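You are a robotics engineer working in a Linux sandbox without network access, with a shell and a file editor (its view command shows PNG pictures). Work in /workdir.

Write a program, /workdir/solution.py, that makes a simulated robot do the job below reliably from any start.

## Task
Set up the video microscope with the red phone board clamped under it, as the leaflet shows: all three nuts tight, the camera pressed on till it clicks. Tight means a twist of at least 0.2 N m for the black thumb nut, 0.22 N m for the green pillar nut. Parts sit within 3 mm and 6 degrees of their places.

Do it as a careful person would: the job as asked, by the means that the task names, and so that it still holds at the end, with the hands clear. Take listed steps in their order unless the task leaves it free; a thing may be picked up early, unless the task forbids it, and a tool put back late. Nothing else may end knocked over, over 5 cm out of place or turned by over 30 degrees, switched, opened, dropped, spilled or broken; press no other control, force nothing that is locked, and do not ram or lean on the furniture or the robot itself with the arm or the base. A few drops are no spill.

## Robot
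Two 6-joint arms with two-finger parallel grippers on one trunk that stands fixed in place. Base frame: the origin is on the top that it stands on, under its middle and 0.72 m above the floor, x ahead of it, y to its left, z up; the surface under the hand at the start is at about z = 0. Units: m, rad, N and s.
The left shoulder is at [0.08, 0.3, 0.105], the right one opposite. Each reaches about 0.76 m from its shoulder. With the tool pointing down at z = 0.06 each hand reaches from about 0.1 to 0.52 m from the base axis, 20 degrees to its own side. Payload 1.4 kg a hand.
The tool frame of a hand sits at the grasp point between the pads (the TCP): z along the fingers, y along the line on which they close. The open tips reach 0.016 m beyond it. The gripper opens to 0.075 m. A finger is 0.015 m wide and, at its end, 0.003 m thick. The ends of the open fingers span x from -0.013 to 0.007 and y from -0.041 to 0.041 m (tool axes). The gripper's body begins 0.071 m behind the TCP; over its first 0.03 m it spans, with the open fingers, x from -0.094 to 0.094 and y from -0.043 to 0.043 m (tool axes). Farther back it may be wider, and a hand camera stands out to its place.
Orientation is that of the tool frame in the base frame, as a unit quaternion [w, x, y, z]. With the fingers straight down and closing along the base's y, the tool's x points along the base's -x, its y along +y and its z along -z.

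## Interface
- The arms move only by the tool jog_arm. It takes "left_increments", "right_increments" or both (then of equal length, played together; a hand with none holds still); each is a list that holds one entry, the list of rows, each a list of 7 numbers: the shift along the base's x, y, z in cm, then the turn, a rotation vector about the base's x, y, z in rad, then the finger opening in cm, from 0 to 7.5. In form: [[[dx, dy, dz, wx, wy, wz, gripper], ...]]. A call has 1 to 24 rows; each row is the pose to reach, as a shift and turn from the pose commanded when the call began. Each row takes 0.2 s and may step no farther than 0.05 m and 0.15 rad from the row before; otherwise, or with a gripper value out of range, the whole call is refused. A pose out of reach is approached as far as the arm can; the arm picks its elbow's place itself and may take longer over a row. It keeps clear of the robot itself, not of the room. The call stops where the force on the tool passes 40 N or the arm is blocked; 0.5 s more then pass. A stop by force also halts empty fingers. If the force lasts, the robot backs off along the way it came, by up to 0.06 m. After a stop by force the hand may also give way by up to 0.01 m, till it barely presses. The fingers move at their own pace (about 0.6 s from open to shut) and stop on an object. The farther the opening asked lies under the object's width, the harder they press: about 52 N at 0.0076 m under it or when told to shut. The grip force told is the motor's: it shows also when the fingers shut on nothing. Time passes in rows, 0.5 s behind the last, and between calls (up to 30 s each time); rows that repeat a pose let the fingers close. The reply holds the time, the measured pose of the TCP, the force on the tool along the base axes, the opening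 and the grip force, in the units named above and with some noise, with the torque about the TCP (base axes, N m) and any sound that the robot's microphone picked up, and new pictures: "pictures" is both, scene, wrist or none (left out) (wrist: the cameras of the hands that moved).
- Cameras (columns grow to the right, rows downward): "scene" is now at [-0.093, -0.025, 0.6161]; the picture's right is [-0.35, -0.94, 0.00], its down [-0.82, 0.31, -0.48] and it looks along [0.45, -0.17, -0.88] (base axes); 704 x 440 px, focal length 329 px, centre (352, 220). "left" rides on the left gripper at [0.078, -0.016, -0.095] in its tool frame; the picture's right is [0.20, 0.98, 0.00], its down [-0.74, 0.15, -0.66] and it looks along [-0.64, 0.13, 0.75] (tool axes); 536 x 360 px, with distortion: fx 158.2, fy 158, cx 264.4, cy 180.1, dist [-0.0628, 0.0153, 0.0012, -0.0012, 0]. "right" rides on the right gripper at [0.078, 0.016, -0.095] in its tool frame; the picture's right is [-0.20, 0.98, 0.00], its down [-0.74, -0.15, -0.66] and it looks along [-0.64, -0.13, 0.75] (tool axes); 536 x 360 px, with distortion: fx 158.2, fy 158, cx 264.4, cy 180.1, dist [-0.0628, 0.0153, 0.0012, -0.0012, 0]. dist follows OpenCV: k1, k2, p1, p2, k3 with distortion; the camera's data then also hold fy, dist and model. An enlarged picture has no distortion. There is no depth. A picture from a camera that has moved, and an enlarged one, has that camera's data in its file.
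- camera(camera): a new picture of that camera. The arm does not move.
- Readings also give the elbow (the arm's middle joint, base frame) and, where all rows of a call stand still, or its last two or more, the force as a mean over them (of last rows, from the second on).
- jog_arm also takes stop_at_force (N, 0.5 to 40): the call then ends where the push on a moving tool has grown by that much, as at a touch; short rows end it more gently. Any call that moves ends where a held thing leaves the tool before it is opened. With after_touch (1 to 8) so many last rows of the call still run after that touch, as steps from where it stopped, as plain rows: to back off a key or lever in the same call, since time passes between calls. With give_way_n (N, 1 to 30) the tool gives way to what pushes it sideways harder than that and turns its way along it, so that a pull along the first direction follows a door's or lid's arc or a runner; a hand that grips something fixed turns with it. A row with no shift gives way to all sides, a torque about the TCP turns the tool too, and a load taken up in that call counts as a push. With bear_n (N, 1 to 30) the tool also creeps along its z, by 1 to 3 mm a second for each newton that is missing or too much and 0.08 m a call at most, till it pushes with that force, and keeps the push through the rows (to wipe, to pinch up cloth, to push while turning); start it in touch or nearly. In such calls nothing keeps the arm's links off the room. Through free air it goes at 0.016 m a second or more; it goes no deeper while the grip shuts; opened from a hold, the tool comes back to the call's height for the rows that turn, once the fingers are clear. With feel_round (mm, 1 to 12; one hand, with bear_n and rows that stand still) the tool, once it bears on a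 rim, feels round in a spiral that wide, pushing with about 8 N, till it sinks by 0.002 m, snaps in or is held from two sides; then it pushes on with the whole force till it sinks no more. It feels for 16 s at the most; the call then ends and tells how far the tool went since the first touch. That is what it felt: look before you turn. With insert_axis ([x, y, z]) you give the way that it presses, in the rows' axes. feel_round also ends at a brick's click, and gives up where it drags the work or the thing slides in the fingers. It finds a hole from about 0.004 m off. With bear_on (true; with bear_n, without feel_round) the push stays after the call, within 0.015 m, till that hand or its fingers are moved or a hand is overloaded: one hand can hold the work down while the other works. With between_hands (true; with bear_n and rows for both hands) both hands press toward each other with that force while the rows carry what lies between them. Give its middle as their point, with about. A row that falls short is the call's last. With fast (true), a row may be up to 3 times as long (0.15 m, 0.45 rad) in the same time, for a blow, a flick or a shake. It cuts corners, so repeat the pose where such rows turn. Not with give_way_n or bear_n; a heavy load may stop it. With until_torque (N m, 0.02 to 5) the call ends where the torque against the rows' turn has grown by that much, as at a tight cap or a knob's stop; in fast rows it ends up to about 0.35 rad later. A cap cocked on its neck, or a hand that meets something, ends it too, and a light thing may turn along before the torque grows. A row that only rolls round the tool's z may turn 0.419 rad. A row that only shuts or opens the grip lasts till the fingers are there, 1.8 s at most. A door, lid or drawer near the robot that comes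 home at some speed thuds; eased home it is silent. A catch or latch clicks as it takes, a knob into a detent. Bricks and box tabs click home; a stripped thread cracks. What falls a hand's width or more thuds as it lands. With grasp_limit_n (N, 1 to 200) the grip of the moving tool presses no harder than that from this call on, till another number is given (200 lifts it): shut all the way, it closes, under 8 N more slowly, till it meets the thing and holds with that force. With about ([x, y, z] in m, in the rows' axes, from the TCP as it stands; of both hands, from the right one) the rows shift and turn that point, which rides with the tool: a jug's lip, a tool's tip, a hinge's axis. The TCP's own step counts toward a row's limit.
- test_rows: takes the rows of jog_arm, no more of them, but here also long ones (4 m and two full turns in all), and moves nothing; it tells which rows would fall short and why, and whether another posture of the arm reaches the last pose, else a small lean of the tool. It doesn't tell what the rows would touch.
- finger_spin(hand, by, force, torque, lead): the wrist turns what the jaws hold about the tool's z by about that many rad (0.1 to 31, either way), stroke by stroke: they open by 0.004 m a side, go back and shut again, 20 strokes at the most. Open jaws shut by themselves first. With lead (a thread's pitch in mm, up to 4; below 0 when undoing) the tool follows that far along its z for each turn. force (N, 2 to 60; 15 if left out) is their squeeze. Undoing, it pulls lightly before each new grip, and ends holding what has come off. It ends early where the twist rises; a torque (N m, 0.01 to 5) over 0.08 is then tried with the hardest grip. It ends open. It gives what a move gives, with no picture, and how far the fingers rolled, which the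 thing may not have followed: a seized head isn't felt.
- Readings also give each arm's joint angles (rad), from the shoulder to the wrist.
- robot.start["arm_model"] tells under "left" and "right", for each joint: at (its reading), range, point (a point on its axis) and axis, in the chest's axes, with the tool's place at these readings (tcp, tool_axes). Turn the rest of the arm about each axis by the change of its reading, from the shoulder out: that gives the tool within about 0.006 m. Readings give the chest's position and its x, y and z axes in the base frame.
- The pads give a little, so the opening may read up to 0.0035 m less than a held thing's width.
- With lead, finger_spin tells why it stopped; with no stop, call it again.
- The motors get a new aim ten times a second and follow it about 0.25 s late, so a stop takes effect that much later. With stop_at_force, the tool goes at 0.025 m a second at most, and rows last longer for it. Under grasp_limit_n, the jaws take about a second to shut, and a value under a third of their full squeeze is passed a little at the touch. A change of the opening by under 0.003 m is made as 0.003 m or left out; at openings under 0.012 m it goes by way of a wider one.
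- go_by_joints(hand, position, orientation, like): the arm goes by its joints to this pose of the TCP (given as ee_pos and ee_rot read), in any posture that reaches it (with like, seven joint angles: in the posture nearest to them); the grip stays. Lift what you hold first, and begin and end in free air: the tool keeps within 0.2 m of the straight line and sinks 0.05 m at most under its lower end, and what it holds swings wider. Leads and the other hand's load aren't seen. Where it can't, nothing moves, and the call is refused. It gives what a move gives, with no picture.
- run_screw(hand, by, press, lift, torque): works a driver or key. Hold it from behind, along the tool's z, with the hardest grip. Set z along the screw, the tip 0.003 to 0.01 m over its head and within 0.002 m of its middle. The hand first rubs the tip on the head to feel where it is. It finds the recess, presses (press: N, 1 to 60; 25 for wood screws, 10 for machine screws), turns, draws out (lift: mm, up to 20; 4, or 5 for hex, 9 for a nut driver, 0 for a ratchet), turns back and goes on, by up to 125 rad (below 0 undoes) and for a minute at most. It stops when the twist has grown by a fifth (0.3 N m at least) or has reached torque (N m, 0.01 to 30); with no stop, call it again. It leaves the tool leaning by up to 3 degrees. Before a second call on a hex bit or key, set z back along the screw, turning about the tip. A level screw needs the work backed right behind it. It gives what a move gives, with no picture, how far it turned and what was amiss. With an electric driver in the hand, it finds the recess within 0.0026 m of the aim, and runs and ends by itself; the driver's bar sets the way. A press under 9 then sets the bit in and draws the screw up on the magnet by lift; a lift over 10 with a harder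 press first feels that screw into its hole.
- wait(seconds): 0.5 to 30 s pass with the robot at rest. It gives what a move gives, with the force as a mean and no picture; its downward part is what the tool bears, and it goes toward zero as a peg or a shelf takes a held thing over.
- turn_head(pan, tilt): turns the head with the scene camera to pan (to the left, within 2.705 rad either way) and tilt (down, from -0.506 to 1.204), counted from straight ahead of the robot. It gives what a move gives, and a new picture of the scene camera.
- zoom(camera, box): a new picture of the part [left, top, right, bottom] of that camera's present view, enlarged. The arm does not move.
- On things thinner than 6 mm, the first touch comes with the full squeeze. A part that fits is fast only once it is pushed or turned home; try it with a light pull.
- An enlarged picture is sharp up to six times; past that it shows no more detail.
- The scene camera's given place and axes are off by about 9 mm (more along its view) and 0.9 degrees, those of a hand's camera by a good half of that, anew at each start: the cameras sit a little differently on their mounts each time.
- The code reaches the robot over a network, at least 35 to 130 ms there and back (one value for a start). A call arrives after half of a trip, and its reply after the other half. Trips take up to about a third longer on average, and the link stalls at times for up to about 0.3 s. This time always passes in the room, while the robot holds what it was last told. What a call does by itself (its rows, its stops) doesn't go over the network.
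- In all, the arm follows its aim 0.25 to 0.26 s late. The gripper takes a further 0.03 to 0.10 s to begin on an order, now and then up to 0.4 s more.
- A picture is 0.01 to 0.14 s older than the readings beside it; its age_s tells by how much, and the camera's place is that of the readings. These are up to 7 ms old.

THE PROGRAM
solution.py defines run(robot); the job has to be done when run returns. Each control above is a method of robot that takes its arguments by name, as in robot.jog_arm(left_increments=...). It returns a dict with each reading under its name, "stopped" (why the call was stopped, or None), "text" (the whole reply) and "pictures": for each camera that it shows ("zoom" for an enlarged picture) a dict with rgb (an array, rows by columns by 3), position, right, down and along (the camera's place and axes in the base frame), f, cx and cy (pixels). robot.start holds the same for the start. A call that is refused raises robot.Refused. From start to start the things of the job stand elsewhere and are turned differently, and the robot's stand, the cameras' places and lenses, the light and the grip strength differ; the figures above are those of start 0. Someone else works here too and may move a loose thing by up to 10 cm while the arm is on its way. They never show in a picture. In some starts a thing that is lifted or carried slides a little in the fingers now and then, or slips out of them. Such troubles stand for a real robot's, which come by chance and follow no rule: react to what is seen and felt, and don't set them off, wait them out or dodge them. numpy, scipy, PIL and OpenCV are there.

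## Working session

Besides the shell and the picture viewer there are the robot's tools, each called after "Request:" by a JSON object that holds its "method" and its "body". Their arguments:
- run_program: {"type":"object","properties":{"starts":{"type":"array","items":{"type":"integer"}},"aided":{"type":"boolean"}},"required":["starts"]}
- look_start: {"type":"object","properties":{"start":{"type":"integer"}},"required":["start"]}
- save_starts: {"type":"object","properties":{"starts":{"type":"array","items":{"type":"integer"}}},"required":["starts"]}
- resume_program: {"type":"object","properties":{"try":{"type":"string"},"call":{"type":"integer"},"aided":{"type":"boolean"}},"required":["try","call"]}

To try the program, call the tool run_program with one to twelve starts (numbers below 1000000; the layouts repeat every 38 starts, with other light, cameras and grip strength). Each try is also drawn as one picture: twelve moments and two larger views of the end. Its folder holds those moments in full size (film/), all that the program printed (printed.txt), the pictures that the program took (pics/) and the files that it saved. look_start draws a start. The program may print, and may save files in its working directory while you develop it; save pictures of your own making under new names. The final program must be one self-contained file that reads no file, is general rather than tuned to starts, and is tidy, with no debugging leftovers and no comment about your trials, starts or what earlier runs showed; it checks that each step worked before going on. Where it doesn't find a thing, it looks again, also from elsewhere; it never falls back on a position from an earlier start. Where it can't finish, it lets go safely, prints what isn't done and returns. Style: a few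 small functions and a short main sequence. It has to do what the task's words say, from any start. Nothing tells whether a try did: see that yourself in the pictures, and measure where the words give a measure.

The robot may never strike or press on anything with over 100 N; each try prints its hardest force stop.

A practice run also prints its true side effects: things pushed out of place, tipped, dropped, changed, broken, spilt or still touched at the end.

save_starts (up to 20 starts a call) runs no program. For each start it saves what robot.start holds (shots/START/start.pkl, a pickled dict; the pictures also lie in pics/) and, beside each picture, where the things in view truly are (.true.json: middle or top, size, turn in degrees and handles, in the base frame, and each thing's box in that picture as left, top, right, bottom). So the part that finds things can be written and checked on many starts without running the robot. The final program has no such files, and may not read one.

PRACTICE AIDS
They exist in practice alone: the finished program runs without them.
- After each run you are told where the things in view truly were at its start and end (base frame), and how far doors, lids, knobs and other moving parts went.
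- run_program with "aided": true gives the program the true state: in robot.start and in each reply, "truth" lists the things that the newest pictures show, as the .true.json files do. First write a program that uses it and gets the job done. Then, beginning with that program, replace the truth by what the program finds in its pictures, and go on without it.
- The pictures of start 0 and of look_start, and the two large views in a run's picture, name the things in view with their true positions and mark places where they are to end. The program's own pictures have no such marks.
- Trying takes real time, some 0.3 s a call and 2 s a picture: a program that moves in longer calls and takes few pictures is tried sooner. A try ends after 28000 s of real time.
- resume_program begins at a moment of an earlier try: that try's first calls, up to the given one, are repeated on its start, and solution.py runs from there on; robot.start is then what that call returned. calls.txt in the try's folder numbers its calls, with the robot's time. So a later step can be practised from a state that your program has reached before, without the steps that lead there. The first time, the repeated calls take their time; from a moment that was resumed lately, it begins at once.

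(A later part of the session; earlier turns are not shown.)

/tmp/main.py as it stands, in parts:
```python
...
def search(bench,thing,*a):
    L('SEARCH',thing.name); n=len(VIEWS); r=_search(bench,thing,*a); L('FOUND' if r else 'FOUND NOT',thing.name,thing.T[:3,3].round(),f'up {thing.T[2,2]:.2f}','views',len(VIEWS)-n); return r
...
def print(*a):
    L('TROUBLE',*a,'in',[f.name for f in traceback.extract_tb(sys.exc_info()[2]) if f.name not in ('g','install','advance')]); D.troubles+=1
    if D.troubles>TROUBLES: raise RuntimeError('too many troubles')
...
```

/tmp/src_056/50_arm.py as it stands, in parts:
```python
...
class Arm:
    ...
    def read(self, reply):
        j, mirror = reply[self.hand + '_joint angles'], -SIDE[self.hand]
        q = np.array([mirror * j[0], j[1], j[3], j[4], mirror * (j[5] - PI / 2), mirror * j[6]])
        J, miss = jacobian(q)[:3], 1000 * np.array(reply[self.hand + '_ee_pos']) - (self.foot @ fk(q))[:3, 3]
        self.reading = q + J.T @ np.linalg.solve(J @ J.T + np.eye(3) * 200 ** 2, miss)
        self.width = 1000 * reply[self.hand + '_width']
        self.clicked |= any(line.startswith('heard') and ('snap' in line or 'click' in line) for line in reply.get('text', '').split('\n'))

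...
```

Request:
{"method": "run_program", "body": {"starts": [57,61,63,64,65,69,70,71,72,73,75,82]}}

```text
start 57: the program ran to its end; ended at 1913 s after 1030 calls; force stops 0; side effects: none; picture: runs/056_start57/film.png
truly, at the start (base frame, m): teal board cradle middle [0.204, 0.346, 0.004], turned -108.0 degrees; red phone board middle [0.327, 0.306, 0.01], turned -72.0 degrees; gold board clamp middle [0.128, 0.464, 0.004], turned 102.0 degrees; gold board clamp middle [0.435, 0.244, 0.004], turned -21.0 degrees; long black spacer middle [0.531, 0.062, 0.028], turned 6.0 degrees; short orange spacer middle [0.456, 0.187, 0.01], turned 122.0 degrees; white ring lamp middle [0.364, -0.105, 0.011], turned -164.0 degrees; grey focus arm middle [0.373, -0.341, 0.02], turned 53.0 degrees; black zoom lens middle [0.564, 0.2, 0.043], turned 162.0 degrees; black monitor bracket middle [0.223, -0.156, 0.012], turned 39.0 degrees; thick silver washer middle [0.175, 0.06, 0.003], turned 152.0 degrees; small white monitor middle [0.474, 0.386, 0.043], turned -98.0 degrees; black thumb nut middle [0.268, 0.45, 0.008], turned 70.0 degrees; black thumb nut middle [0.558, 0.3, 0.008], turned 41.0 degrees; blue microscope camera middle [0.459, 0.085, 0.02], turned 30.0 degrees; green pillar nut middle [0.256, -0.285, 0.008], turned 96.0 degrees
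truly, at the end (base frame, m): teal board cradle middle [0.277, 0.116, 0.02], turned 90.0 degrees; red phone board middle [0.277, 0.116, 0.023], turned -90.0 degrees; gold board clamp middle [0.277, 0.182, 0.026], turned 90.0 degrees; gold board clamp middle [0.277, 0.05, 0.026], turned -90.0 degrees; long black spacer middle [0.36, 0.116, 0.043], turned 90.0 degrees; short orange spacer middle [0.36, 0.116, 0.103], turned 180.0 degrees; white ring lamp middle [0.311, 0.116, 0.082], turned -90.0 degrees; grey focus arm middle [0.313, 0.116, 0.132], turned -91.0 degrees; black zoom lens middle [0.277, 0.117, 0.137], turned 129.0 degrees; black monitor bracket middle [0.359, 0.052, 0.164], turned -91.0 degrees; thick silver washer middle [0.36, 0.116, 0.179], turned 128.0 degrees; small white monitor middle [0.359, 0.032, 0.196], turned -91.0 degrees; black thumb nut middle [0.277, 0.182, 0.038], turned 68.0 degrees; black thumb nut middle [0.277, 0.05, 0.038], turned 43.0 degrees; blue microscope camera middle [0.276, 0.117, 0.19], turned 44.0 degrees; green pillar nut middle [0.36, 0.116, 0.189], turned 82.0 degrees

start 61: the program ran to its end; ended at 1963 s after 1082 calls; force stops 0; side effects: none; picture: runs/056_start61/film.png
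truly, at the start (base frame, m): teal board cradle middle [0.483, -0.061, 0.004], turned -146.0 degrees; red phone board middle [0.339, 0.083, 0.01], turned -92.0 degrees; gold board clamp middle [0.397, 0.169, 0.004], turned 108.0 degrees; gold board clamp middle [0.128, -0.027, 0.004], turned -28.0 degrees; long black spacer middle [0.267, 0.045, 0.028], turned 174.0 degrees; short orange spacer middle [0.526, 0.134, 0.01], turned 12.0 degrees; white ring lamp middle [0.285, -0.327, 0.011], turned 11.0 degrees; grey focus arm middle [0.106, -0.173, 0.02], turned -89.0 degrees; black zoom lens middle [0.38, -0.551, 0.043], turned -38.0 degrees; black monitor bracket middle [0.382, -0.451, 0.012], turned 180.0 degrees; thick silver washer middle [0.197, -0.328, 0.003], turned -86.0 degrees; small white monitor middle [0.436, 0.063, 0.043], turned -104.0 degrees; black thumb nut middle [0.615, -0.083, 0.008], turned -27.0 degrees; black thumb nut middle [0.662, 0.026, 0.008], turned -132.0 degrees; blue microscope camera middle [0.454, -0.227, 0.02], turned 22.0 degrees; green pillar nut middle [0.436, -0.363, 0.008], turned -17.0 degrees
truly, at the end (base frame, m): teal board cradle middle [0.277, -0.135, 0.02], turned -90.0 degrees; red phone board middle [0.277, -0.135, 0.023], turned -90.0 degrees; gold board clamp middle [0.276, -0.07, 0.026], turned 90.0 degrees; gold board clamp middle [0.277, -0.2, 0.026], turned -90.0 degrees; short orange spacer middle [0.36, -0.135, 0.103], turned 0.0 degrees; white ring lamp middle [0.311, -0.135, 0.082], turned -90.0 degrees; grey focus arm middle [0.313, -0.134, 0.132], turned -91.0 degrees; black zoom lens middle [0.276, -0.134, 0.137], turned 41.0 degrees; black monitor bracket middle [0.359, -0.198, 0.164], turned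 -91.0 degrees; thick silver washer middle [0.36, -0.135, 0.179], turned -102.0 degrees; small white monitor middle [0.358, -0.219, 0.196], turned -91.0 degrees; black thumb nut middle [0.277, -0.069, 0.038], turned 14.0 degrees; black thumb nut middle [0.277, -0.201, 0.038], turned -156.0 degrees; blue microscope camera middle [0.276, -0.134, 0.19], turned -10.0 degrees; green pillar nut middle [0.36, -0.135, 0.189], turned -65.0 degrees

start 63: the program ran to its end; ended at 1864 s after 986 calls; force stops 0; side effects: none; picture: runs/056_start63/film.png
truly, at the start (base frame, m): teal board cradle middle [0.221, 0.122, 0.004], turned 161.0 degrees; red phone board middle [0.324, 0.084, 0.01], turned -82.0 degrees; gold board clamp middle [0.2, 0.242, 0.004], turned 37.0 degrees; gold board clamp middle [0.45, 0.236, 0.004], turned 146.0 degrees; long black spacer middle [0.317, 0.208, 0.028], turned 159.0 degrees; short orange spacer middle [0.418, 0.141, 0.01], turned -147.0 degrees; white ring lamp middle [0.311, -0.243, 0.011], turned -87.0 degrees; grey focus arm middle [0.326, -0.322, 0.02], turned -91.0 degrees; black zoom lens middle [0.534, -0.024, 0.043], turned 151.0 degrees; black monitor bracket middle [0.252, -0.413, 0.012], turned -4.0 degrees; thick silver washer middle [0.425, -0.054, 0.003], turned -10.0 degrees; small white monitor middle [0.505, 0.078, 0.043], turned -114.0 degrees; black thumb nut middle [0.403, 0.292, 0.008], turned -51.0 degrees; black thumb nut middle [0.534, 0.173, 0.008], turned 139.0 degrees; blue microscope camera middle [0.143, -0.194, 0.02], turned -153.0 degrees; green pillar nut middle [0.297, -0.493, 0.008], turned 2.0 degrees
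truly, at the end (base frame, m): teal board cradle middle [0.277, -0.085, 0.02], turned -90.0 degrees; red phone board middle [0.276, -0.084, 0.023], turned -90.0 degrees; gold board clamp middle [0.277, -0.019, 0.026], turned 90.0 degrees; gold board clamp middle [0.277, -0.151, 0.026], turned -90.0 degrees; long black spacer middle [0.36, -0.085, 0.043], turned 90.0 degrees; short orange spacer middle [0.36, -0.085, 0.103], turned 179.0 degrees; white ring lamp middle [0.312, -0.084, 0.082], turned -91.0 degrees; grey focus arm middle [0.313, -0.084, 0.132], turned -92.0 degrees; black zoom lens middle [0.277, -0.083, 0.137], turned 124.0 degrees; black monitor bracket middle [0.358, -0.149, 0.164], turned -92.0 degrees; thick silver washer middle [0.36, -0.085, 0.179], turned -31.0 degrees; small white monitor middle [0.358, -0.17, 0.196], turned -92.0 degrees; black thumb nut middle [0.277, -0.019, 0.038], turned -80.0 degrees; black thumb nut middle [0.277, -0.151, 0.038], turned -159.0 degrees; blue microscope camera middle [0.277, -0.083, 0.19], turned 119.0 degrees; green pillar nut middle [0.36, -0.085, 0.189], turned 4.0 degrees

start 64: the program ran to its end; ended at 1990 s after 1058 calls; force stops 0; side effects: none; picture: runs/056_start64/film.png
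truly, at the start (base frame, m): teal board cradle middle [0.266, 0.099, 0.004], turned -92.0 degrees; red phone board middle [0.405, 0.114, 0.01], turned -107.0 degrees; gold board clamp middle [0.148, 0.046, 0.004], turned 131.0 degrees; gold board clamp middle [0.078, 0.149, 0.004], turned 36.0 degrees; long black spacer middle [0.107, -0.027, 0.028], turned 85.0 degrees; short orange spacer middle [0.447, -0.053, 0.01], turned 55.0 degrees; white ring lamp middle [0.462, -0.264, 0.011], turned 95.0 degrees; grey focus arm middle [0.285, -0.32, 0.02], turned -57.0 degrees; black zoom lens middle [0.459, -0.352, 0.043], turned -170.0 degrees; black monitor bracket middle [0.249, -0.517, 0.012], turned -102.0 degrees; thick silver washer middle [0.57, -0.069, 0.003], turned -13.0 degrees; small white monitor middle [0.525, 0.152, 0.043], turned -51.0 degrees; black thumb nut middle [0.623, 0.203, 0.008], turned -15.0 degrees; black thumb nut middle [0.151, 0.215, 0.008], turned 57.0 degrees; blue microscope camera middle [0.452, -0.154, 0.02], turned 169.0 degrees; green pillar nut middle [0.165, -0.048, 0.008], turned -173.0 degrees
truly, at the end (base frame, m): teal board cradle middle [0.276, -0.086, 0.02], turned -90.0 degrees; red phone board middle [0.276, -0.085, 0.023], turned -90.0 degrees; gold board clamp middle [0.277, -0.15, 0.026], turned -90.0 degrees; gold board clamp middle [0.277, -0.02, 0.026], turned 90.0 degrees; short orange spacer middle [0.36, -0.085, 0.103], turned 90.0 degrees; white ring lamp middle [0.311, -0.085, 0.082], turned -90.0 degrees; grey focus arm middle [0.313, -0.085, 0.132], turned -90.0 degrees; black zoom lens middle [0.276, -0.086, 0.137], turned -126.0 degrees; black monitor bracket middle [0.359, -0.149, 0.164], turned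 -91.0 degrees; thick silver washer middle [0.36, -0.085, 0.179], turned 68.0 degrees; small white monitor middle [0.359, -0.17, 0.196], turned -91.0 degrees; black thumb nut middle [0.277, -0.151, 0.038], turned -15.0 degrees; black thumb nut middle [0.277, -0.019, 0.038], turned -35.0 degrees; blue microscope camera middle [0.276, -0.086, 0.19], turned 155.0 degrees; green pillar nut middle [0.36, -0.085, 0.189], turned 55.0 degrees

start 65: the program ran to its end; ended at 2048 s after 1097 calls; force stops 0; side effects: none; picture: runs/056_start65/film.png
truly, at the start (base frame, m): teal board cradle middle [0.112, 0.07, 0.004], turned -127.0 degrees; red phone board middle [0.329, 0.008, 0.01], turned -75.0 degrees; gold board clamp middle [0.206, 0.038, 0.004], turned 53.0 degrees; gold board clamp middle [0.092, -0.145, 0.004], turned 126.0 degrees; long black spacer middle [0.44, -0.118, 0.028], turned -124.0 degrees; short orange spacer middle [0.586, -0.204, 0.01], turned -82.0 degrees; white ring lamp middle [0.258, -0.348, 0.011], turned -104.0 degrees; grey focus arm middle [0.353, -0.591, 0.02], turned -71.0 degrees; black zoom lens middle [0.436, -0.055, 0.043], turned 93.0 degrees; black monitor bracket middle [0.347, -0.507, 0.012], turned -1.0 degrees; small white monitor middle [0.505, 0.053, 0.043], turned -59.0 degrees; black thumb nut middle [0.416, 0.117, 0.008], turned -25.0 degrees; black thumb nut middle [0.565, -0.051, 0.008], turned 131.0 degrees; blue microscope camera middle [0.472, -0.515, 0.02], turned 39.0 degrees; green pillar nut middle [0.407, -0.398, 0.008], turned 61.0 degrees; red thumb nut middle [0.39, 0.31, 0.008], turned -90.0 degrees
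truly, at the end (base frame, m): teal board cradle middle [0.277, -0.186, 0.02], turned -90.0 degrees; red phone board middle [0.278, -0.186, 0.023], turned -90.0 degrees; gold board clamp middle [0.277, -0.25, 0.026], turned -90.0 degrees; gold board clamp middle [0.277, -0.119, 0.026], turned 90.0 degrees; long black spacer middle [0.36, -0.185, 0.044], turned -90.0 degrees; short orange spacer middle [0.36, -0.185, 0.103], turned -90.0 degrees; white ring lamp middle [0.312, -0.185, 0.082], turned -90.0 degrees; grey focus arm middle [0.313, -0.185, 0.132], turned -90.0 degrees; black zoom lens middle [0.276, -0.185, 0.137], turned 91.0 degrees; black monitor bracket middle [0.358, -0.249, 0.165], turned -92.0 degrees; thick silver washer middle [0.361, -0.185, 0.18], turned 3.0 degrees; small white monitor middle [0.357, -0.269, 0.197], turned -92.0 degrees; black thumb nut middle [0.277, -0.119, 0.038], turned -18.0 degrees; black thumb nut middle [0.277, -0.251, 0.038], turned 85.0 degrees; blue microscope camera middle [0.276, -0.186, 0.19], turned 97.0 degrees; green pillar nut middle [0.36, -0.185, 0.19], turned -66.0 degrees

start 69: the program ran to its end; ended at 1882 s after 1021 calls; force stops 0; side effects: none; picture: runs/056_start69/film.png
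truly, at the start (base frame, m): teal board cradle middle [0.27, 0.195, 0.004], turned -77.0 degrees; red phone board middle [0.358, 0.228, 0.01], turned -101.0 degrees; gold board clamp middle [0.464, 0.14, 0.004], turned 154.0 degrees; gold board clamp middle [0.564, 0.209, 0.004], turned -54.0 degrees; long black spacer middle [0.528, 0.1, 0.028], turned 36.0 degrees; short orange spacer middle [0.09, 0.156, 0.01], turned -117.0 degrees; white ring lamp middle [0.304, -0.139, 0.011], turned -85.0 degrees; grey focus arm middle [0.294, -0.256, 0.02], turned 53.0 degrees; black zoom lens middle [0.443, -0.349, 0.043], turned 57.0 degrees; black monitor bracket middle [0.315, -0.406, 0.012], turned -120.0 degrees; thick silver washer middle [0.463, 0.084, 0.003], turned -97.0 degrees; small white monitor middle [0.441, 0.241, 0.043], turned -109.0 degrees; black thumb nut middle [0.606, 0.318, 0.008], turned -141.0 degrees; black thumb nut middle [0.173, 0.277, 0.008], turned -131.0 degrees; blue microscope camera middle [0.44, -0.106, 0.02], turned -33.0 degrees; green pillar nut middle [0.451, 0.015, 0.008], turned 25.0 degrees
truly, at the end (base frame, m): teal board cradle middle [0.277, 0.015, 0.02], turned -90.0 degrees; red phone board middle [0.277, 0.014, 0.023], turned -90.0 degrees; gold board clamp middle [0.276, 0.081, 0.026], turned 90.0 degrees; gold board clamp middle [0.276, -0.05, 0.026], turned -89.0 degrees; long black spacer middle [0.359, 0.015, 0.043], turned 0.0 degrees; white ring lamp middle [0.311, 0.015, 0.082], turned -90.0 degrees; grey focus arm middle [0.313, 0.016, 0.132], turned -90.0 degrees; black zoom lens middle [0.276, 0.016, 0.137], turned 125.0 degrees; black monitor bracket middle [0.359, -0.049, 0.164], turned -91.0 degrees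; thick silver washer middle [0.36, 0.015, 0.179], turned -147.0 degrees; small white monitor middle [0.359, -0.069, 0.196], turned -91.0 degrees; black thumb nut middle [0.277, -0.051, 0.038], turned -106.0 degrees; black thumb nut middle [0.276, 0.081, 0.038], turned 79.0 degrees; blue microscope camera middle [0.276, 0.016, 0.19], turned -40.0 degrees; green pillar nut middle [0.36, 0.015, 0.189], turned -16.0 degrees

start 70: the program ran to its end; ended at 1856 s after 1009 calls; force stops 0; side effects: none; picture: runs/056_start70/film.png
truly, at the start (base frame, m): teal board cradle middle [0.346, 0.205, 0.004], turned 105.0 degrees; red phone board middle [0.412, 0.058, 0.01], turned -77.0 degrees; gold board clamp middle [0.105, -0.08, 0.004], turned 42.0 degrees; gold board clamp middle [0.262, 0.057, 0.004], turned 130.0 degrees; long black spacer middle [0.448, 0.238, 0.028], turned 159.0 degrees; short orange spacer middle [0.442, -0.078, 0.01], turned 31.0 degrees; white ring lamp middle [0.463, -0.159, 0.011], turned -103.0 degrees; grey focus arm middle [0.427, -0.355, 0.02], turned -70.0 degrees; black zoom lens middle [0.277, -0.345, 0.043], turned -96.0 degrees; black monitor bracket middle [0.32, -0.508, 0.012], turned -31.0 degrees; thick silver washer middle [0.452, -0.486, 0.003], turned -172.0 degrees; small white monitor middle [0.498, 0.112, 0.043], turned -87.0 degrees; black thumb nut middle [0.498, -0.076, 0.008], turned 144.0 degrees; black thumb nut middle [0.514, 0.011, 0.008], turned -167.0 degrees; blue microscope camera middle [0.158, -0.3, 0.02], turned -10.0 degrees; green pillar nut middle [0.597, -0.031, 0.008], turned -36.0 degrees
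truly, at the end (base frame, m): teal board cradle middle [0.277, -0.135, 0.02], turned 90.0 degrees; red phone board middle [0.277, -0.135, 0.023], turned -89.0 degrees; gold board clamp middle [0.277, -0.07, 0.026], turned 90.0 degrees; gold board clamp middle [0.276, -0.201, 0.026], turned -90.0 degrees; long black spacer middle [0.36, -0.135, 0.044], turned 89.0 degrees; white ring lamp middle [0.311, -0.135, 0.081], turned -90.0 degrees; grey focus arm middle [0.313, -0.135, 0.132], turned -90.0 degrees; black zoom lens middle [0.277, -0.135, 0.137], turned -34.0 degrees; black monitor bracket middle [0.36, -0.198, 0.165], turned -90.0 degrees; thick silver washer middle [0.36, -0.134, 0.18], turned -80.0 degrees; small white monitor middle [0.359, -0.218, 0.197], turned -90.0 degrees; black thumb nut middle [0.277, -0.201, 0.038], turned -173.0 degrees; black thumb nut middle [0.277, -0.069, 0.038], turned -172.0 degrees; blue microscope camera middle [0.276, -0.135, 0.19], turned 140.0 degrees; green pillar nut middle [0.36, -0.135, 0.19], turned 129.0 degrees

start 71: the program ran to its end; ended at 1860 s after 1002 calls; force stops 0; side effects: none; picture: runs/056_start71/film.png
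truly, at the start (base frame, m): teal board cradle middle [0.135, 0.03, 0.004], turned 57.0 degrees; red phone board middle [0.396, 0.047, 0.01], turned -103.0 degrees; gold board clamp middle [0.249, 0.135, 0.004], turned 81.0 degrees; gold board clamp middle [0.299, 0.06, 0.004], turned -54.0 degrees; long black spacer middle [0.55, 0.19, 0.028], turned 88.0 degrees; short orange spacer middle [0.352, 0.19, 0.01], turned -133.0 degrees; white ring lamp middle [0.305, -0.303, 0.011], turned -86.0 degrees; grey focus arm middle [0.278, -0.561, 0.02], turned -68.0 degrees; black zoom lens middle [0.167, -0.281, 0.043], turned -50.0 degrees; black monitor bracket middle [0.248, -0.462, 0.012], turned -165.0 degrees; thick silver washer middle [0.51, -0.054, 0.003], turned 69.0 degrees; small white monitor middle [0.537, 0.069, 0.043], turned -94.0 degrees; black thumb nut middle [0.134, 0.128, 0.008], turned -162.0 degrees; black thumb nut middle [0.609, -0.005, 0.008], turned 4.0 degrees; blue microscope camera middle [0.357, -0.38, 0.02], turned -13.0 degrees; green pillar nut middle [0.455, -0.037, 0.008], turned -84.0 degrees
truly, at the end (base frame, m): teal board cradle middle [0.277, -0.135, 0.02], turned 90.0 degrees; red phone board middle [0.277, -0.135, 0.023], turned -90.0 degrees; gold board clamp middle [0.277, -0.07, 0.026], turned 90.0 degrees; gold board clamp middle [0.277, -0.2, 0.026], turned -89.0 degrees; long black spacer middle [0.36, -0.135, 0.044], turned 0.0 degrees; short orange spacer middle [0.359, -0.135, 0.103], turned -179.0 degrees; white ring lamp middle [0.311, -0.135, 0.081], turned -90.0 degrees; grey focus arm middle [0.312, -0.135, 0.132], turned -90.0 degrees; black zoom lens middle [0.276, -0.135, 0.137], turned -27.0 degrees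; black monitor bracket middle [0.358, -0.199, 0.165], turned -91.0 degrees; thick silver washer middle [0.36, -0.134, 0.18], turned 23.0 degrees; small white monitor middle [0.358, -0.219, 0.197], turned -91.0 degrees; black thumb nut middle [0.277, -0.069, 0.038], turned -86.0 degrees; black thumb nut middle [0.276, -0.201, 0.038], turned 5.0 degrees; blue microscope camera middle [0.275, -0.135, 0.19], turned 53.0 degrees; green pillar nut middle [0.359, -0.135, 0.19], turned 142.0 degrees

start 72: the program ran to its end; ended at 2461 s after 1263 calls; force stops 0; side effects: none; picture: runs/056_start72/film.png
truly, at the start (base frame, m): teal board cradle middle [0.227, 0.263, 0.004], turned -154.0 degrees; red phone board middle [0.368, 0.183, 0.01], turned -78.0 degrees; gold board clamp middle [0.492, 0.388, 0.004], turned 94.0 degrees; gold board clamp middle [0.566, 0.194, 0.004], turned -131.0 degrees; long black spacer middle [0.646, 0.099, 0.028], turned 104.0 degrees; short orange spacer middle [0.499, 0.016, 0.01], turned 8.0 degrees; white ring lamp middle [0.313, -0.141, 0.011], turned -87.0 degrees; grey focus arm middle [0.198, -0.367, 0.02], turned -78.0 degrees; black zoom lens middle [0.47, -0.057, 0.043], turned -171.0 degrees; black monitor bracket middle [0.215, -0.239, 0.012], turned 9.0 degrees; thick silver washer middle [0.436, -0.221, 0.003], turned 163.0 degrees; small white monitor middle [0.477, 0.183, 0.043], turned -111.0 degrees; black thumb nut middle [0.396, 0.289, 0.008], turned 39.0 degrees; black thumb nut middle [0.338, 0.286, 0.008], turned -136.0 degrees; blue microscope camera middle [0.424, 0.084, 0.02], turned -69.0 degrees; green pillar nut middle [0.352, -0.31, 0.008], turned 45.0 degrees
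truly, at the end (base frame, m): teal board cradle middle [0.277, 0.015, 0.02], turned 90.0 degrees; red phone board middle [0.277, 0.015, 0.023], turned -90.0 degrees; gold board clamp middle [0.277, 0.081, 0.026], turned 90.0 degrees; gold board clamp middle [0.278, -0.051, 0.026], turned -91.0 degrees; long black spacer middle [0.36, 0.015, 0.043], turned 0.0 degrees; short orange spacer middle [0.36, 0.015, 0.103], turned 91.0 degrees; white ring lamp middle [0.311, 0.015, 0.082], turned -90.0 degrees; grey focus arm middle [0.313, 0.014, 0.132], turned -89.0 degrees; black zoom lens middle [0.277, 0.014, 0.137], turned -171.0 degrees; black monitor bracket middle [0.361, -0.049, 0.164], turned -89.0 degrees; thick silver washer middle [0.36, 0.015, 0.179], turned -114.0 degrees; small white monitor middle [0.362, -0.069, 0.196], turned -89.0 degrees; black thumb nut middle [0.277, 0.081, 0.038], turned 7.0 degrees; black thumb nut middle [0.277, -0.051, 0.038], turned -174.0 degrees; blue microscope camera middle [0.277, 0.014, 0.19], turned -97.0 degrees; green pillar nut middle [0.36, 0.015, 0.189], turned -3.0 degrees

start 73: the program ran to its end; ended at 1896 s after 1009 calls; force stops 0; side effects: none; picture: runs/056_start73/film.png
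truly, at the start (base frame, m): teal board cradle middle [0.179, -0.172, 0.004], turned -118.0 degrees; red phone board middle [0.301, -0.179, 0.01], turned -95.0 degrees; gold board clamp middle [0.451, -0.106, 0.004], turned 93.0 degrees; gold board clamp middle [0.042, -0.136, 0.004], turned 166.0 degrees; long black spacer middle [0.471, -0.409, 0.028], turned -162.0 degrees; short orange spacer middle [0.366, -0.234, 0.01], turned -141.0 degrees; white ring lamp middle [0.312, -0.535, 0.011], turned -90.0 degrees; grey focus arm middle [0.329, -0.626, 0.02], turned -104.0 degrees; black zoom lens middle [0.428, -0.748, 0.043], turned -115.0 degrees; black monitor bracket middle [0.091, -0.511, 0.012], turned 97.0 degrees; thick silver washer middle [0.532, -0.281, 0.003], turned 102.0 degrees; small white monitor middle [0.561, -0.173, 0.043], turned -89.0 degrees; black thumb nut middle [0.27, -0.086, 0.008], turned 29.0 degrees; black thumb nut middle [0.397, -0.145, 0.008], turned 12.0 degrees; blue microscope camera middle [0.255, -0.756, 0.02], turned -67.0 degrees; gold pressure bar middle [0.375, 0.26, 0.005], turned -90.0 degrees
truly, at the end (base frame, m): teal board cradle middle [0.278, -0.385, 0.02], turned 90.0 degrees; red phone board middle [0.278, -0.385, 0.023], turned -90.0 degrees; gold board clamp middle [0.278, -0.451, 0.026], turned -90.0 degrees; gold board clamp middle [0.277, -0.32, 0.026], turned 90.0 degrees; long black spacer middle [0.36, -0.385, 0.043], turned -89.0 degrees; short orange spacer middle [0.36, -0.385, 0.103], turned -180.0 degrees; white ring lamp middle [0.312, -0.385, 0.082], turned -90.0 degrees; grey focus arm middle [0.313, -0.385, 0.132], turned -90.0 degrees; black zoom lens middle [0.277, -0.385, 0.137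], turned -83.0 degrees; black monitor bracket middle [0.36, -0.449, 0.164], turned -90.0 degrees; thick silver washer middle [0.361, -0.385, 0.179], turned 74.0 degrees; small white monitor middle [0.36, -0.469, 0.196], turned -90.0 degrees; black thumb nut middle [0.277, -0.319, 0.038], turned 96.0 degrees; black thumb nut middle [0.277, -0.451, 0.038], turned -39.0 degrees; blue microscope camera middle [0.277, -0.385, 0.19], turned -23.0 degrees; green pillar nut middle [0.36, -0.385, 0.189], turned 173.0 degrees

start 75: the program ran to its end; ended at 1940 s after 1076 calls; force stops 0; side effects: none; picture: runs/056_start75/film.png
truly, at the start (base frame, m): teal board cradle middle [0.194, 0.342, 0.004], turned -180.0 degrees; red phone board middle [0.314, 0.208, 0.01], turned -124.0 degrees; gold board clamp middle [0.446, 0.134, 0.004], turned 85.0 degrees; gold board clamp middle [0.187, 0.171, 0.004], turned 122.0 degrees; long black spacer middle [0.597, 0.262, 0.028], turned -64.0 degrees; short orange spacer middle [0.397, 0.181, 0.01], turned 23.0 degrees; white ring lamp middle [0.303, -0.214, 0.011], turned 3.0 degrees; grey focus arm middle [0.189, -0.251, 0.02], turned -60.0 degrees; black zoom lens middle [0.637, 0.143, 0.043], turned 37.0 degrees; black monitor bracket middle [0.341, -0.41, 0.012], turned -111.0 degrees; thick silver washer middle [0.123, -0.033, 0.003], turned 153.0 degrees; small white monitor middle [0.463, 0.244, 0.043], turned -86.0 degrees; black thumb nut middle [0.394, 0.267, 0.008], turned -115.0 degrees; black thumb nut middle [0.5, 0.145, 0.008], turned -173.0 degrees; blue microscope camera middle [0.432, 0.037, 0.02], turned -173.0 degrees; green pillar nut middle [0.412, -0.263, 0.008], turned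 -43.0 degrees
truly, at the end (base frame, m): teal board cradle middle [0.277, 0.016, 0.02], turned 90.0 degrees; red phone board middle [0.278, 0.016, 0.023], turned -90.0 degrees; gold board clamp middle [0.277, -0.051, 0.026], turned -90.0 degrees; gold board clamp middle [0.276, 0.08, 0.026], turned 90.0 degrees; long black spacer middle [0.36, 0.015, 0.043], turned -1.0 degrees; short orange spacer middle [0.36, 0.015, 0.103], turned 89.0 degrees; white ring lamp middle [0.311, 0.016, 0.082], turned -91.0 degrees; grey focus arm middle [0.313, 0.016, 0.132], turned -91.0 degrees; black zoom lens middle [0.277, 0.017, 0.137], turned -10.0 degrees; black monitor bracket middle [0.358, -0.049, 0.164], turned -92.0 degrees; thick silver washer middle [0.36, 0.015, 0.179], turned 160.0 degrees; small white monitor middle [0.357, -0.069, 0.196], turned -92.0 degrees; black thumb nut middle [0.277, 0.081, 0.038], turned -151.0 degrees; black thumb nut middle [0.277, -0.051, 0.038], turned 173.0 degrees; blue microscope camera middle [0.277, 0.017, 0.19], turned -142.0 degrees; green pillar nut middle [0.36, 0.015, 0.189], turned -85.0 degrees

start 82: the program ran to its end; ended at 782 s after 384 calls; force stops 0; side effects: none; picture: runs/056_start82/film.png
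truly, at the start (base frame, m): teal board cradle middle [0.45, -0.11, 0.004], turned 111.0 degrees; red phone board middle [0.397, 0.106, 0.01], turned -98.0 degrees; gold board clamp middle [0.282, 0.254, 0.004], turned 11.0 degrees; gold board clamp middle [0.667, 0.079, 0.004], turned -62.0 degrees; long black spacer middle [0.491, 0.193, 0.028], turned -161.0 degrees; short orange spacer middle [0.416, 0.248, 0.01], turned -81.0 degrees; white ring lamp middle [0.312, -0.235, 0.011], turned -90.0 degrees; grey focus arm middle [0.339, -0.346, 0.02], turned 25.0 degrees; black zoom lens middle [0.477, -0.471, 0.043], turned 1.0 degrees; black monitor bracket middle [0.181, -0.476, 0.012], turned 22.0 degrees; thick silver washer middle [0.422, -0.014, 0.003], turned -108.0 degrees; small white monitor middle [0.515, 0.068, 0.043], turned -106.0 degrees; black thumb nut middle [0.287, 0.197, 0.008], turned 168.0 degrees; black thumb nut middle [0.585, 0.113, 0.008], turned -118.0 degrees; blue microscope camera middle [0.443, -0.3, 0.02], turned -179.0 degrees; green pillar nut middle [0.432, -0.234, 0.008], turned 138.0 degrees
truly, at the end (base frame, m): teal board cradle middle [0.503, 0.016, 0.024], turned -36.0 degrees; red phone board middle [0.397, 0.106, 0.01], turned -98.0 degrees; gold board clamp middle [0.282, 0.254, 0.004], turned 11.0 degrees; gold board clamp middle [0.667, 0.079, 0.004], turned -62.0 degrees; long black spacer middle [0.491, 0.193, 0.028], turned -161.0 degrees; short orange spacer middle [0.416, 0.248, 0.01], turned -81.0 degrees; white ring lamp middle [0.312, -0.235, 0.011], turned -90.0 degrees; grey focus arm middle [0.339, -0.346, 0.02], turned 25.0 degrees; black zoom lens middle [0.477, -0.471, 0.043], turned 1.0 degrees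; black monitor bracket middle [0.181, -0.476, 0.012], turned 22.0 degrees; thick silver washer middle [0.422, -0.014, 0.003], turned -108.0 degrees; small white monitor middle [0.522, 0.09, 0.043], turned -107.0 degrees; black thumb nut middle [0.287, 0.197, 0.008], turned 168.0 degrees; black thumb nut middle [0.585, 0.113, 0.008], turned -118.0 degrees; blue microscope camera middle [0.443, -0.3, 0.02], turned -179.0 degrees; green pillar nut middle [0.432, -0.234, 0.008], turned 138.0 degrees
6, in install
    raise Hopeless(f'the {part.name} could not be put in its place')
<run_path>.Hopeless: the teal cradle could not be put in its place
```

```bash
cd /workdir; python3 dev/sum.py 056 2>/dev/null | cut -c1-700 | awk '/^056_start/{p=($1=="056_start82")} p'; grep -v "see#" runs/056_start82/dbg.txt | grep -v "find merit" | cut -c1-220 | sed -n 1,60p
```

```text
056_start82 MISSING ['right thumb nut'] SEARCH right thumb nut FOUND right thumb nut [586. 111.  -0.] up 1.00 views 9 STAND [276. -88.] 0 
  cradl@104 r0t0 heard117:thud !118 the teal cradle slipped out of the fingers in [deliver, carry, travel, swing, swing, send, send] SEARCH teal cradle FOUND teal cradle [469.  11.  59.] up -0.89 views 2 
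  cradl@128 lw56t-70 lean !132 the teal cradle is not where it was in [fetch, make_sure] SEARCH teal cradle FOUND teal cradle [457.  -4.  84.] up -0.79 views 4 
  cradl@164 rw56t-70 lean !168 the teal cradle is not where it was in [fetch, make_sure] SEARCH teal cradle FOUND teal cradle [468.  12.  62.] up -0.92 views 2 
  cradl@182 lw56t-62 lean !186 the teal cradle is not where it was in [fetch, make_sure] SEARCH teal cradle FOUND teal cradle [472.  11.  63.] up -0.85 views 2 
  cradl@199 lw56t-70 lean !203 the teal cradle is not where it was in [fetch, make_sure] SEARCH teal cradle FOUND teal cradle [475.  10.  63.] up -0.86 views 2 
  cradl@216 lw56t-58 lean !220 the teal cradle is not where it was in [fetch, make_sure] SEARCH teal cradle FOUND teal cradle [472.  10.  68.] up -0.90 views 2 far#50l(25.3 -0.1 -35.7 ) 
  cradl@233 rw56t-70 lean !237 the teal cradle is not where it was in [fetch, make_sure] SEARCH teal cradle FOUND teal cradle [467.  13.  73.] up -0.93 views 2 
  cradl@249 lw56t-70 lean !253 the teal cradle is not where it was in [fetch, make_sure] SEARCH teal cradle FOUND teal cradle [473.  12.  71.] up -0.94 views 2 
  cradl@266 lw56t-70 lean !270 the teal cradle is not where it was in [fetch, make_sure] SEARCH teal cradle FOUND teal cradle [483.   4.  52.] up 0.54 views 4 
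  cradl@302 r1t-20 STOP !307 the teal cradle is not where it was in [fetch, make_sure] 
  cradl@307 lw56t-40 lean SEARCH teal cradle FOUND teal cradle [475.  12.  72.] up -0.96 views 2 
  cradl@326 lw56t-70 lean !330 the teal cradle is not where it was in [fetch, make_sure] SEARCH teal cradle FOUND teal cradle [481.  11.  69.] up -0.90 views 2 
  cradl@343 lw56t-58 lean !347 the teal cradle is not where it was in [fetch, make_sure] SEARCH teal cradle FOUND teal cradle [491.   3.  52.] up 0.52 views 4 
  cradl@379 r1t-20 STOP !384 the teal cradle is not where it was in [fetch, make_sure] !384 the teal cradle could not be put in its place FAILED <run_path>.Hopeless: the teal cradle could not be put in its place
[0 0s] WALL 00:28:57
[25 15s] MISSING ['right thumb nut']
[55 97s] SEARCH right thumb nut
[104 168s] FOUND right thumb nut [586. 111.  -0.] up 1.00 views 9
[104 168s] STAND [276. -88.] 0
[104 168s] CHECKPOINT 0 104
[104 168s] ===== teal cradle right pinch 0 tilt 0 drop 0 sweep 0 cost 0.7  from [ 450. -115.    0.] cpu 0 LEAN 0.00 j3 0.008
[106 172s]   grip (69,) width 69.0 squeeze 0.0
[110 196s]   settle r 1 calls, miss (-1.3 0.2 -2.7 | -0.0 0.3 0.2) F [-0.3 -0.1 -0.2] sag 
[112 199s]   settle r 1 calls, miss (-0.1 0.3 -0.1 | 0.1 -0.0 0.3) F [ 0.4  1.7 -0.1] sag 
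[113 202s]   grip (0, 12) width 54.1 squeeze 12.6
[116 204s] in hand (-0.8 -0.1 1.8 | 0.3 -0.6 -0.1)
[117 218s] TEXT jog_arm ['heard: thud', 'stopped in row 24 (right hand): the held thing left the tool; the commanded pose is now the measured one']
[118 219s] TROUBLE the teal cradle slipped out of the fingers; trying again in ['deliver', 'carry', 'travel', 'swing', 'swing', 'send', 'send']
[119 221s]   grip (69,) width 69.3 squeeze 0.0
[119 221s] SEARCH teal cradle
[125 230s] FOUND teal cradle [469.  11.  59.] up -0.89 views 2
[128 240s] ===== teal cradle left pinch w56 tilt -70 drop 0 sweep 0 cost 4.2 lean 48 STOPOVER [160.  10.] from [469.  11.  59.] cpu 9 LEAN 0.84 j3 -0.005
[130 252s]   grip (69,) width 69.0 squeeze 0.1
[132 257s] TROUBLE the teal cradle is not where it was; trying again in ['fetch', 'make_sure']
[133 259s] SEARCH teal cradle
[159 280s] FOUND teal cradle [457.  -4.  84.] up -0.79 views 4
[161 289s]   grip (75.0,) width 75.0 squeeze 0.0
[164 295s] ===== teal cradle right pinch w56 tilt -70 drop 0 sweep 0 cost 4.2 lean 63 STOPOVER [160. 100.] from [457.  -4.  84.] cpu 10 LEAN 1.11 j3 0.006
[166 308s]   grip (69,) width 69.0 squeeze 0.0
[168 310s] TROUBLE the teal cradle is not where it was; trying again in ['fetch', 'make_sure']
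[169 311s] SEARCH teal cradle
[177 324s] FOUND teal cradle [468.  12.  62.] up -0.92 views 2
[179 333s]   grip (75.0,) width 75.0 squeeze 0.1
[182 337s] ===== teal cradle left pinch w56 tilt -62 drop 0 sweep 0 cost 4.1 lean 63 STOPOVER [170.  80.] from [468.  12.  62.] cpu 10 LEAN 1.11 j3 -0.005
[184 350s]   grip (69,) width 69.0 squeeze 0.1
[186 355s] TROUBLE the teal cradle is not where it was; trying again in ['fetch', 'make_sure']
[187 357s] SEARCH teal cradle
[194 365s] FOUND teal cradle [472.  11.  63.] up -0.85 views 2
[196 375s]   grip (75.0,) width 75.0 squeeze 0.0
[199 379s] ===== teal cradle left pinch w56 tilt -70 drop 0 sweep 0 cost 4.2 lean 48 STOPOVER [160.  10.] from [472.  11.  63.] cpu 11 LEAN 0.84 j3 -0.005
[201 394s]   grip (69,) width 69.0 squeeze 0.1
[203 398s] TROUBLE the teal cradle is not where it was; trying again in ['fetch', 'make_sure']
[204 400s] SEARCH teal cradle
[211 409s] FOUND teal cradle [475.  10.  63.] up -0.86 views 2
[213 418s]   grip (75.0,) width 75.0 squeeze 0.1
[216 422s] ===== teal cradle left pinch w56 tilt -58 drop 0 sweep 0 cost 4.6 lean 55 STOPOVER [160.  10.] from [475.  10.  63.] cpu 10 LEAN 0.96 j3 -0.005
[218 435s]   grip (69,) width 69.0 squeeze 0.0
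[220 440s] TROUBLE the teal cradle is not where it was; trying again in ['fetch', 'make_sure']
[221 442s] SEARCH teal cradle
[228 451s] FOUND teal cradle [472.  10.  68.] up -0.90 views 2
[230 460s]   grip (75.0,) width 75.0 squeeze 0.3
[233 465s] FAR #50 l teal cradle 0.14/355 -> 0.75/267 (25.3 -0.1 -35.7 | 25.7 -17.7 3.7)
[233 465s] ===== teal cradle right pinch w56 tilt -70 drop 0 sweep 0 cost 5.0 lean 51 STOPOVER [270. 100.] from [488.   1.  60.] cpu 10 LEAN 0.90 j3 0.007
[237 490s] TROUBLE the teal cradle is not where it was; trying again in ['fetch', 'make_sure']
[238 492s] SEARCH teal cradle
[246 505s] FOUND teal cradle [467.  13.  73.] up -0.93 views 2
[249 517s] ===== teal cradle left pinch w56 tilt -70 drop 0 sweep 0 cost 4.1 lean 59 STOPOVER [170.  80.] from [467.  13.  73.] cpu 8 LEAN 1.03 j3 -0.006
[251 529s]   grip (69,) width 69.0 squeeze 0.0
[253 532s] TROUBLE the teal cradle is not where it was; trying again in ['fetch', 'make_sure']
[254 534s] SEARCH teal cradle
[261 542s] FOUND teal cradle [473.  12.  71.] up -0.94 views 2
[263 552s]   grip (75.0,) width 75.0 squeeze 0.1
[266 556s] ===== teal cradle left pinch w56 tilt -70 drop 0 sweep 0 cost 4.4 lean 48 STOPOVER [160.  10.] from [473.  12.  71.] cpu 8 LEAN 0.84 j3 -0.006
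[268 567s]   grip (69,) width 69.0 squeeze 0.1
```

View /workdir/runs/056_start82/film.png

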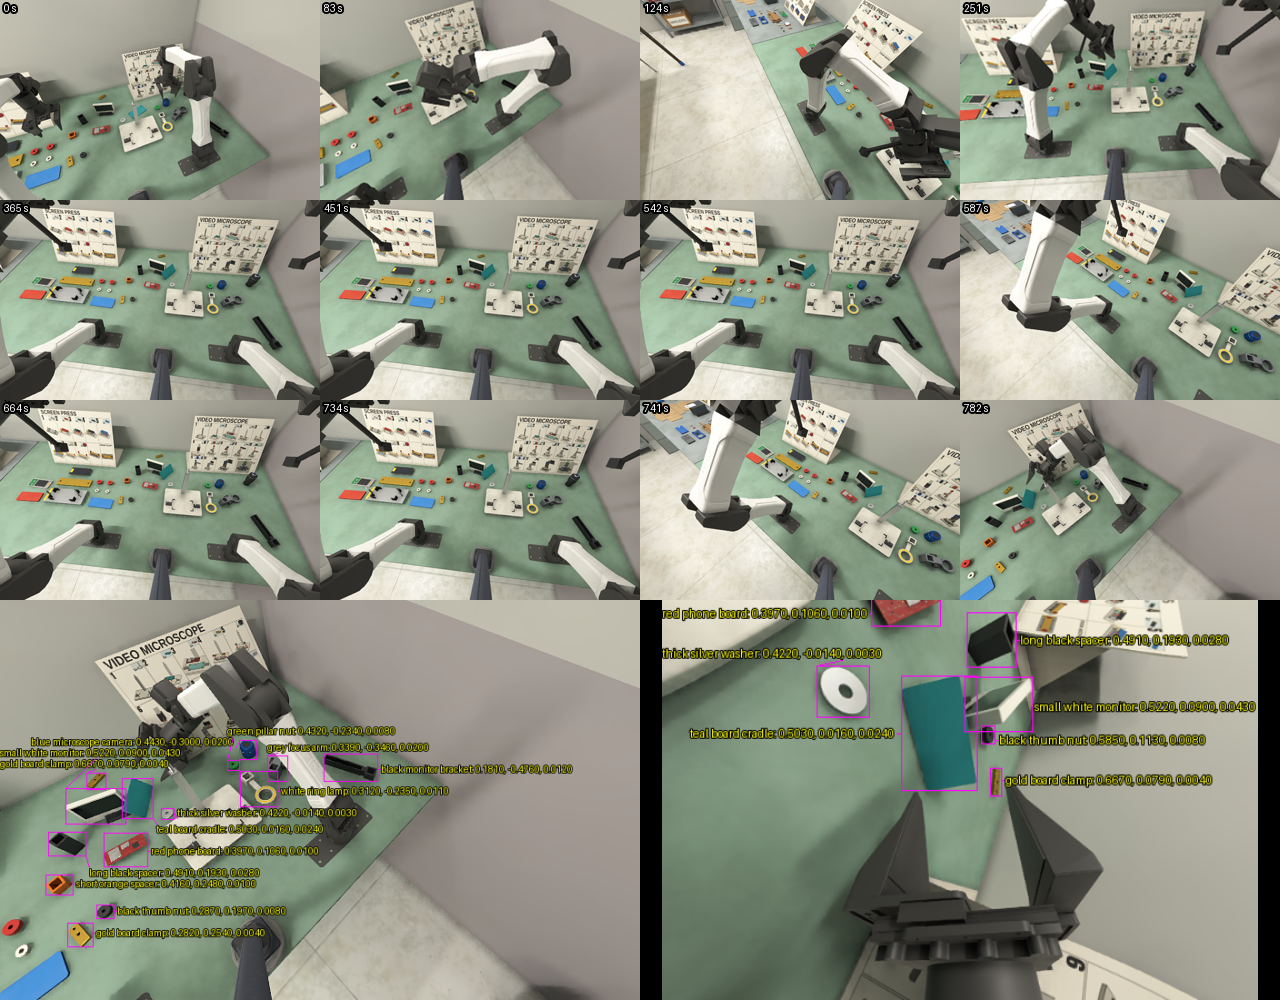

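```bash
cd /workdir && python3 - <<'E'
import glob,re
n=0
for f in sorted(glob.glob('runs/04[89]_start*/dbg.txt')+glob.glob('runs/05[2-6]_start*/dbg.txt')):
    L=open(f).read().split('\n'); n+=1
    done=any('DONE' in l for l in L) and not any('FAILED' in l for l in L)
    for i,l in enumerate(L):
        if 'slipped out' in l and 'TROUBLE' in l:
            name=re.search(r'the (.*?) slipped',l).group(1); where=re.search(r"in \[(.*)\]",l).group(1).replace("'",'').replace(', send','')
            fo=next((x for x in L[i:] if 'FOUND '+name in x),'')
            t0=int(l.split()[1][:-2]); res=next((x for x in L[i:] if 'RESULT '+name+' True' in x),'')
            pl=next((x for x in reversed(L[:i]) if '=====' in x),'')
            print(f[5:-8],name,'|',where,'|',fo.split(name)[-1][:34],'|',(str(int(res.split()[1][:-2])-t0)+'s') if res else 'NEVER','| ok' if done else '| FAIL')
print(n)
E
python3 dev/sum.py 056 2>/dev/null | grep -E "!|start" | cut -c1-330 | grep -v "cradl@[123]..* lean" | sed 's/|[a-z]* [lr][0-9]t[-0-9]* //g'
```

```text
048_start5 left thumb nut | deliver, carry, travel, swing, swing |  [381. -89.   0.] up 1.00 views 1 | 253s | FAIL
048_start5 monitor bracket | deliver, carry, travel, swing, swing |  [ 121. -616.   -0.] up 1.00 views | NEVER | FAIL
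048_start5 monitor bracket | deliver, carry, travel, swing, swing |  | NEVER | FAIL
049_start20 focus arm | set_down, travel, swing, swing |  | NEVER | FAIL
049_start21 teal cradle | set_down, travel, swing, swing |  [ 460. -252.    0.] up 1.00 views | 64s | FAIL
049_start21 monitor bracket | set_down, travel, swing, swing |  [191. -21.   0.] up 1.00 views 1 | NEVER | FAIL
052_start29 teal cradle | lift, lift, line |  [188. 199.   7.] up -1.00 views 1 | NEVER | FAIL
052_start33 teal cradle | deliver, lift, lift, line |  [136.  26.   7.] up -1.00 views 1 | 72s | ok
052_start37 blue camera | deliver, carry, travel, swing, swing |  [149. -95.  21.] up 0.00 views 2 | 243s | ok
054_start39 teal cradle | deliver, carry, settle, settle, glide |  | 1s | ok
054_start40 monitor bracket | deliver, carry, travel, swing, swing |  [ 253. -380.   -0.] up 1.00 views | 379s | ok
055_start42 right thumb nut | deliver, screw_down |  [ 180. -201.   19.] up -0.96 view | 345s | ok
055_start56 blue camera | deliver, carry, travel, swing, swing |  [ 336. -298.   -0.] up 1.00 views | 83s | ok
056_start65 right thumb nut | deliver, carry, travel, swing, swing |  [ 555. -146.   12.] up 0.05 views | 434s | ok
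056_start82 teal cradle | deliver, carry, travel, swing, swing |  [469.  11.  59.] up -0.89 views 2 | NEVER | FAIL
69
056_start57 STAND [275. 115.] 0    
056_start61 STAND [ 276. -132.] 0 
  long@476 l0t62d12 !509 a pose is out of reach in [deliver, enter, enter, wiggle, wiggle, pushing, along] 
  focus@667 r0t20 far#411r(7.3 0.2 0.1 ) !688 the focus arm has slid too far in the fingers in [deliver, carry, allow_for_slide]    
056_start63 STAND [279. -87.] 0   
  washe@690 l0t53 far#442l(9.5 -20.4 3.0 ) !701 the washer is not where it was in [fetch, make_sure] 
056_start64 STAND [276. -90.] -1   
  clamp@153 l0t10 !163 a pose was out of reach in [fetch, settle, settle, glide, send, send] 
056_start65 MISSING ['washer'] SEARCH washer FOUND washer [ 106. -404.   -0.] up 1.00 views 6 STAND [ 274. -186.] 0      
  thumb@358 r0t30 !375 the right thumb nut slipped out of the fingers in [deliver, carry, travel, swing, swing, send, send] SEARCH right thumb nut FOUND right thumb nut [ 555. -146.   12.] up 0.05 views 1 
  thumb@384 lw26t-50 lean !396 something is in the way at the right thumb nut in [fetch] SEARCH right thumb nut FOUND right thumb nut [ 559. -166.   13.] up -0.00 views 1 
  focus@681 r0t40 !687 the focus arm is not where it was in [fetch, make_sure] SEARCH focus arm FOUND focus arm [ 311. -587.   -0.] up 1.00 views 2  
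056_start69 MISSING ['green nut'] SEARCH green nut FOUND green nut [454.  15.  -0.] up 1.00 views 1 STAND [280.  15.] 0   
  orang@520 l0t0 STOP !527 a pose was out of reach in [fetch, settle, settle, glide, send, send] 
056_start70 MISSING ['ring lamp', 'blue camera'] SEARCH ring lamp FOUND ring lamp [ 511. -179.    0.] up 1.00 views 1 SEARCH blue camera FOUND blue camera [ 157. -305.   -0.] up 1.00 views 3 STAND [ 278. -141.] -1       
056_start71 STAND [ 279. -137.] 0   
056_start72 MISSING ['right gold clamp'] SEARCH right gold clamp FOUND right gold clamp [568. 192.  -0.] up 1.00 views 7 STAND [279.  16.] 0    
  camer@977 l0t58 !1020 stopped in row 2 (left hand): the arm was blocked; the commanded pose is now the measured one in [deliver, press_on, send, send, s BAD (0.1 -0.1 1.3)  
  monit@1087 r3t40 !1091 there is no clear way for the arm in [fetch, travel, swing, find] 
  monit@1091 l0t50 !1132 the monitor does not go down in [deliver, slide, slide] 
  monit@1145 l3t40 !1161 the monitor has slid too far in the fingers in [deliver, carry, allow_for_slide] 
056_start73 STAND [ 280. -382.] 0   
  washe@685 r0t20 !691 the washer is not where it was in [fetch, make_sure] SEARCH washer FOUND washer [ 510. -179.   -0.] up 1.00 views 1   
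056_start75 STAND [277.  18.] 0 
  camer@918 l0t62 !962 stopped in row 3 (left hand): the arm was blocked; the commanded pose is now the measured one in [deliver, press_on, send, send, s BAD (-0.1 -0.1 1.2)  
056_start82 MISSING ['right thumb nut'] SEARCH right thumb nut FOUND right thumb nut [586. 111.  -0.] up 1.00 views 9 STAND [276. -88.] 0 
  cradl@104 r0t0 heard117:thud !118 the teal cradle slipped out of the fingers in [deliver, carry, travel, swing, swing, send, send] SEARCH teal cradle FOUND teal cradle [469.  11.  59.] up -0.89 views 2 
  cradl@302 r1t-20 STOP !307 the teal cradle is not where it was in [fetch, make_sure] 
  cradl@379 r1t-20 STOP !384 the teal cradle is not where it was in [fetch, make_sure] !384 the teal cradle could not be put in its place FAILED <run_path>.Hopeless: the teal cradle could not be put in its place
```

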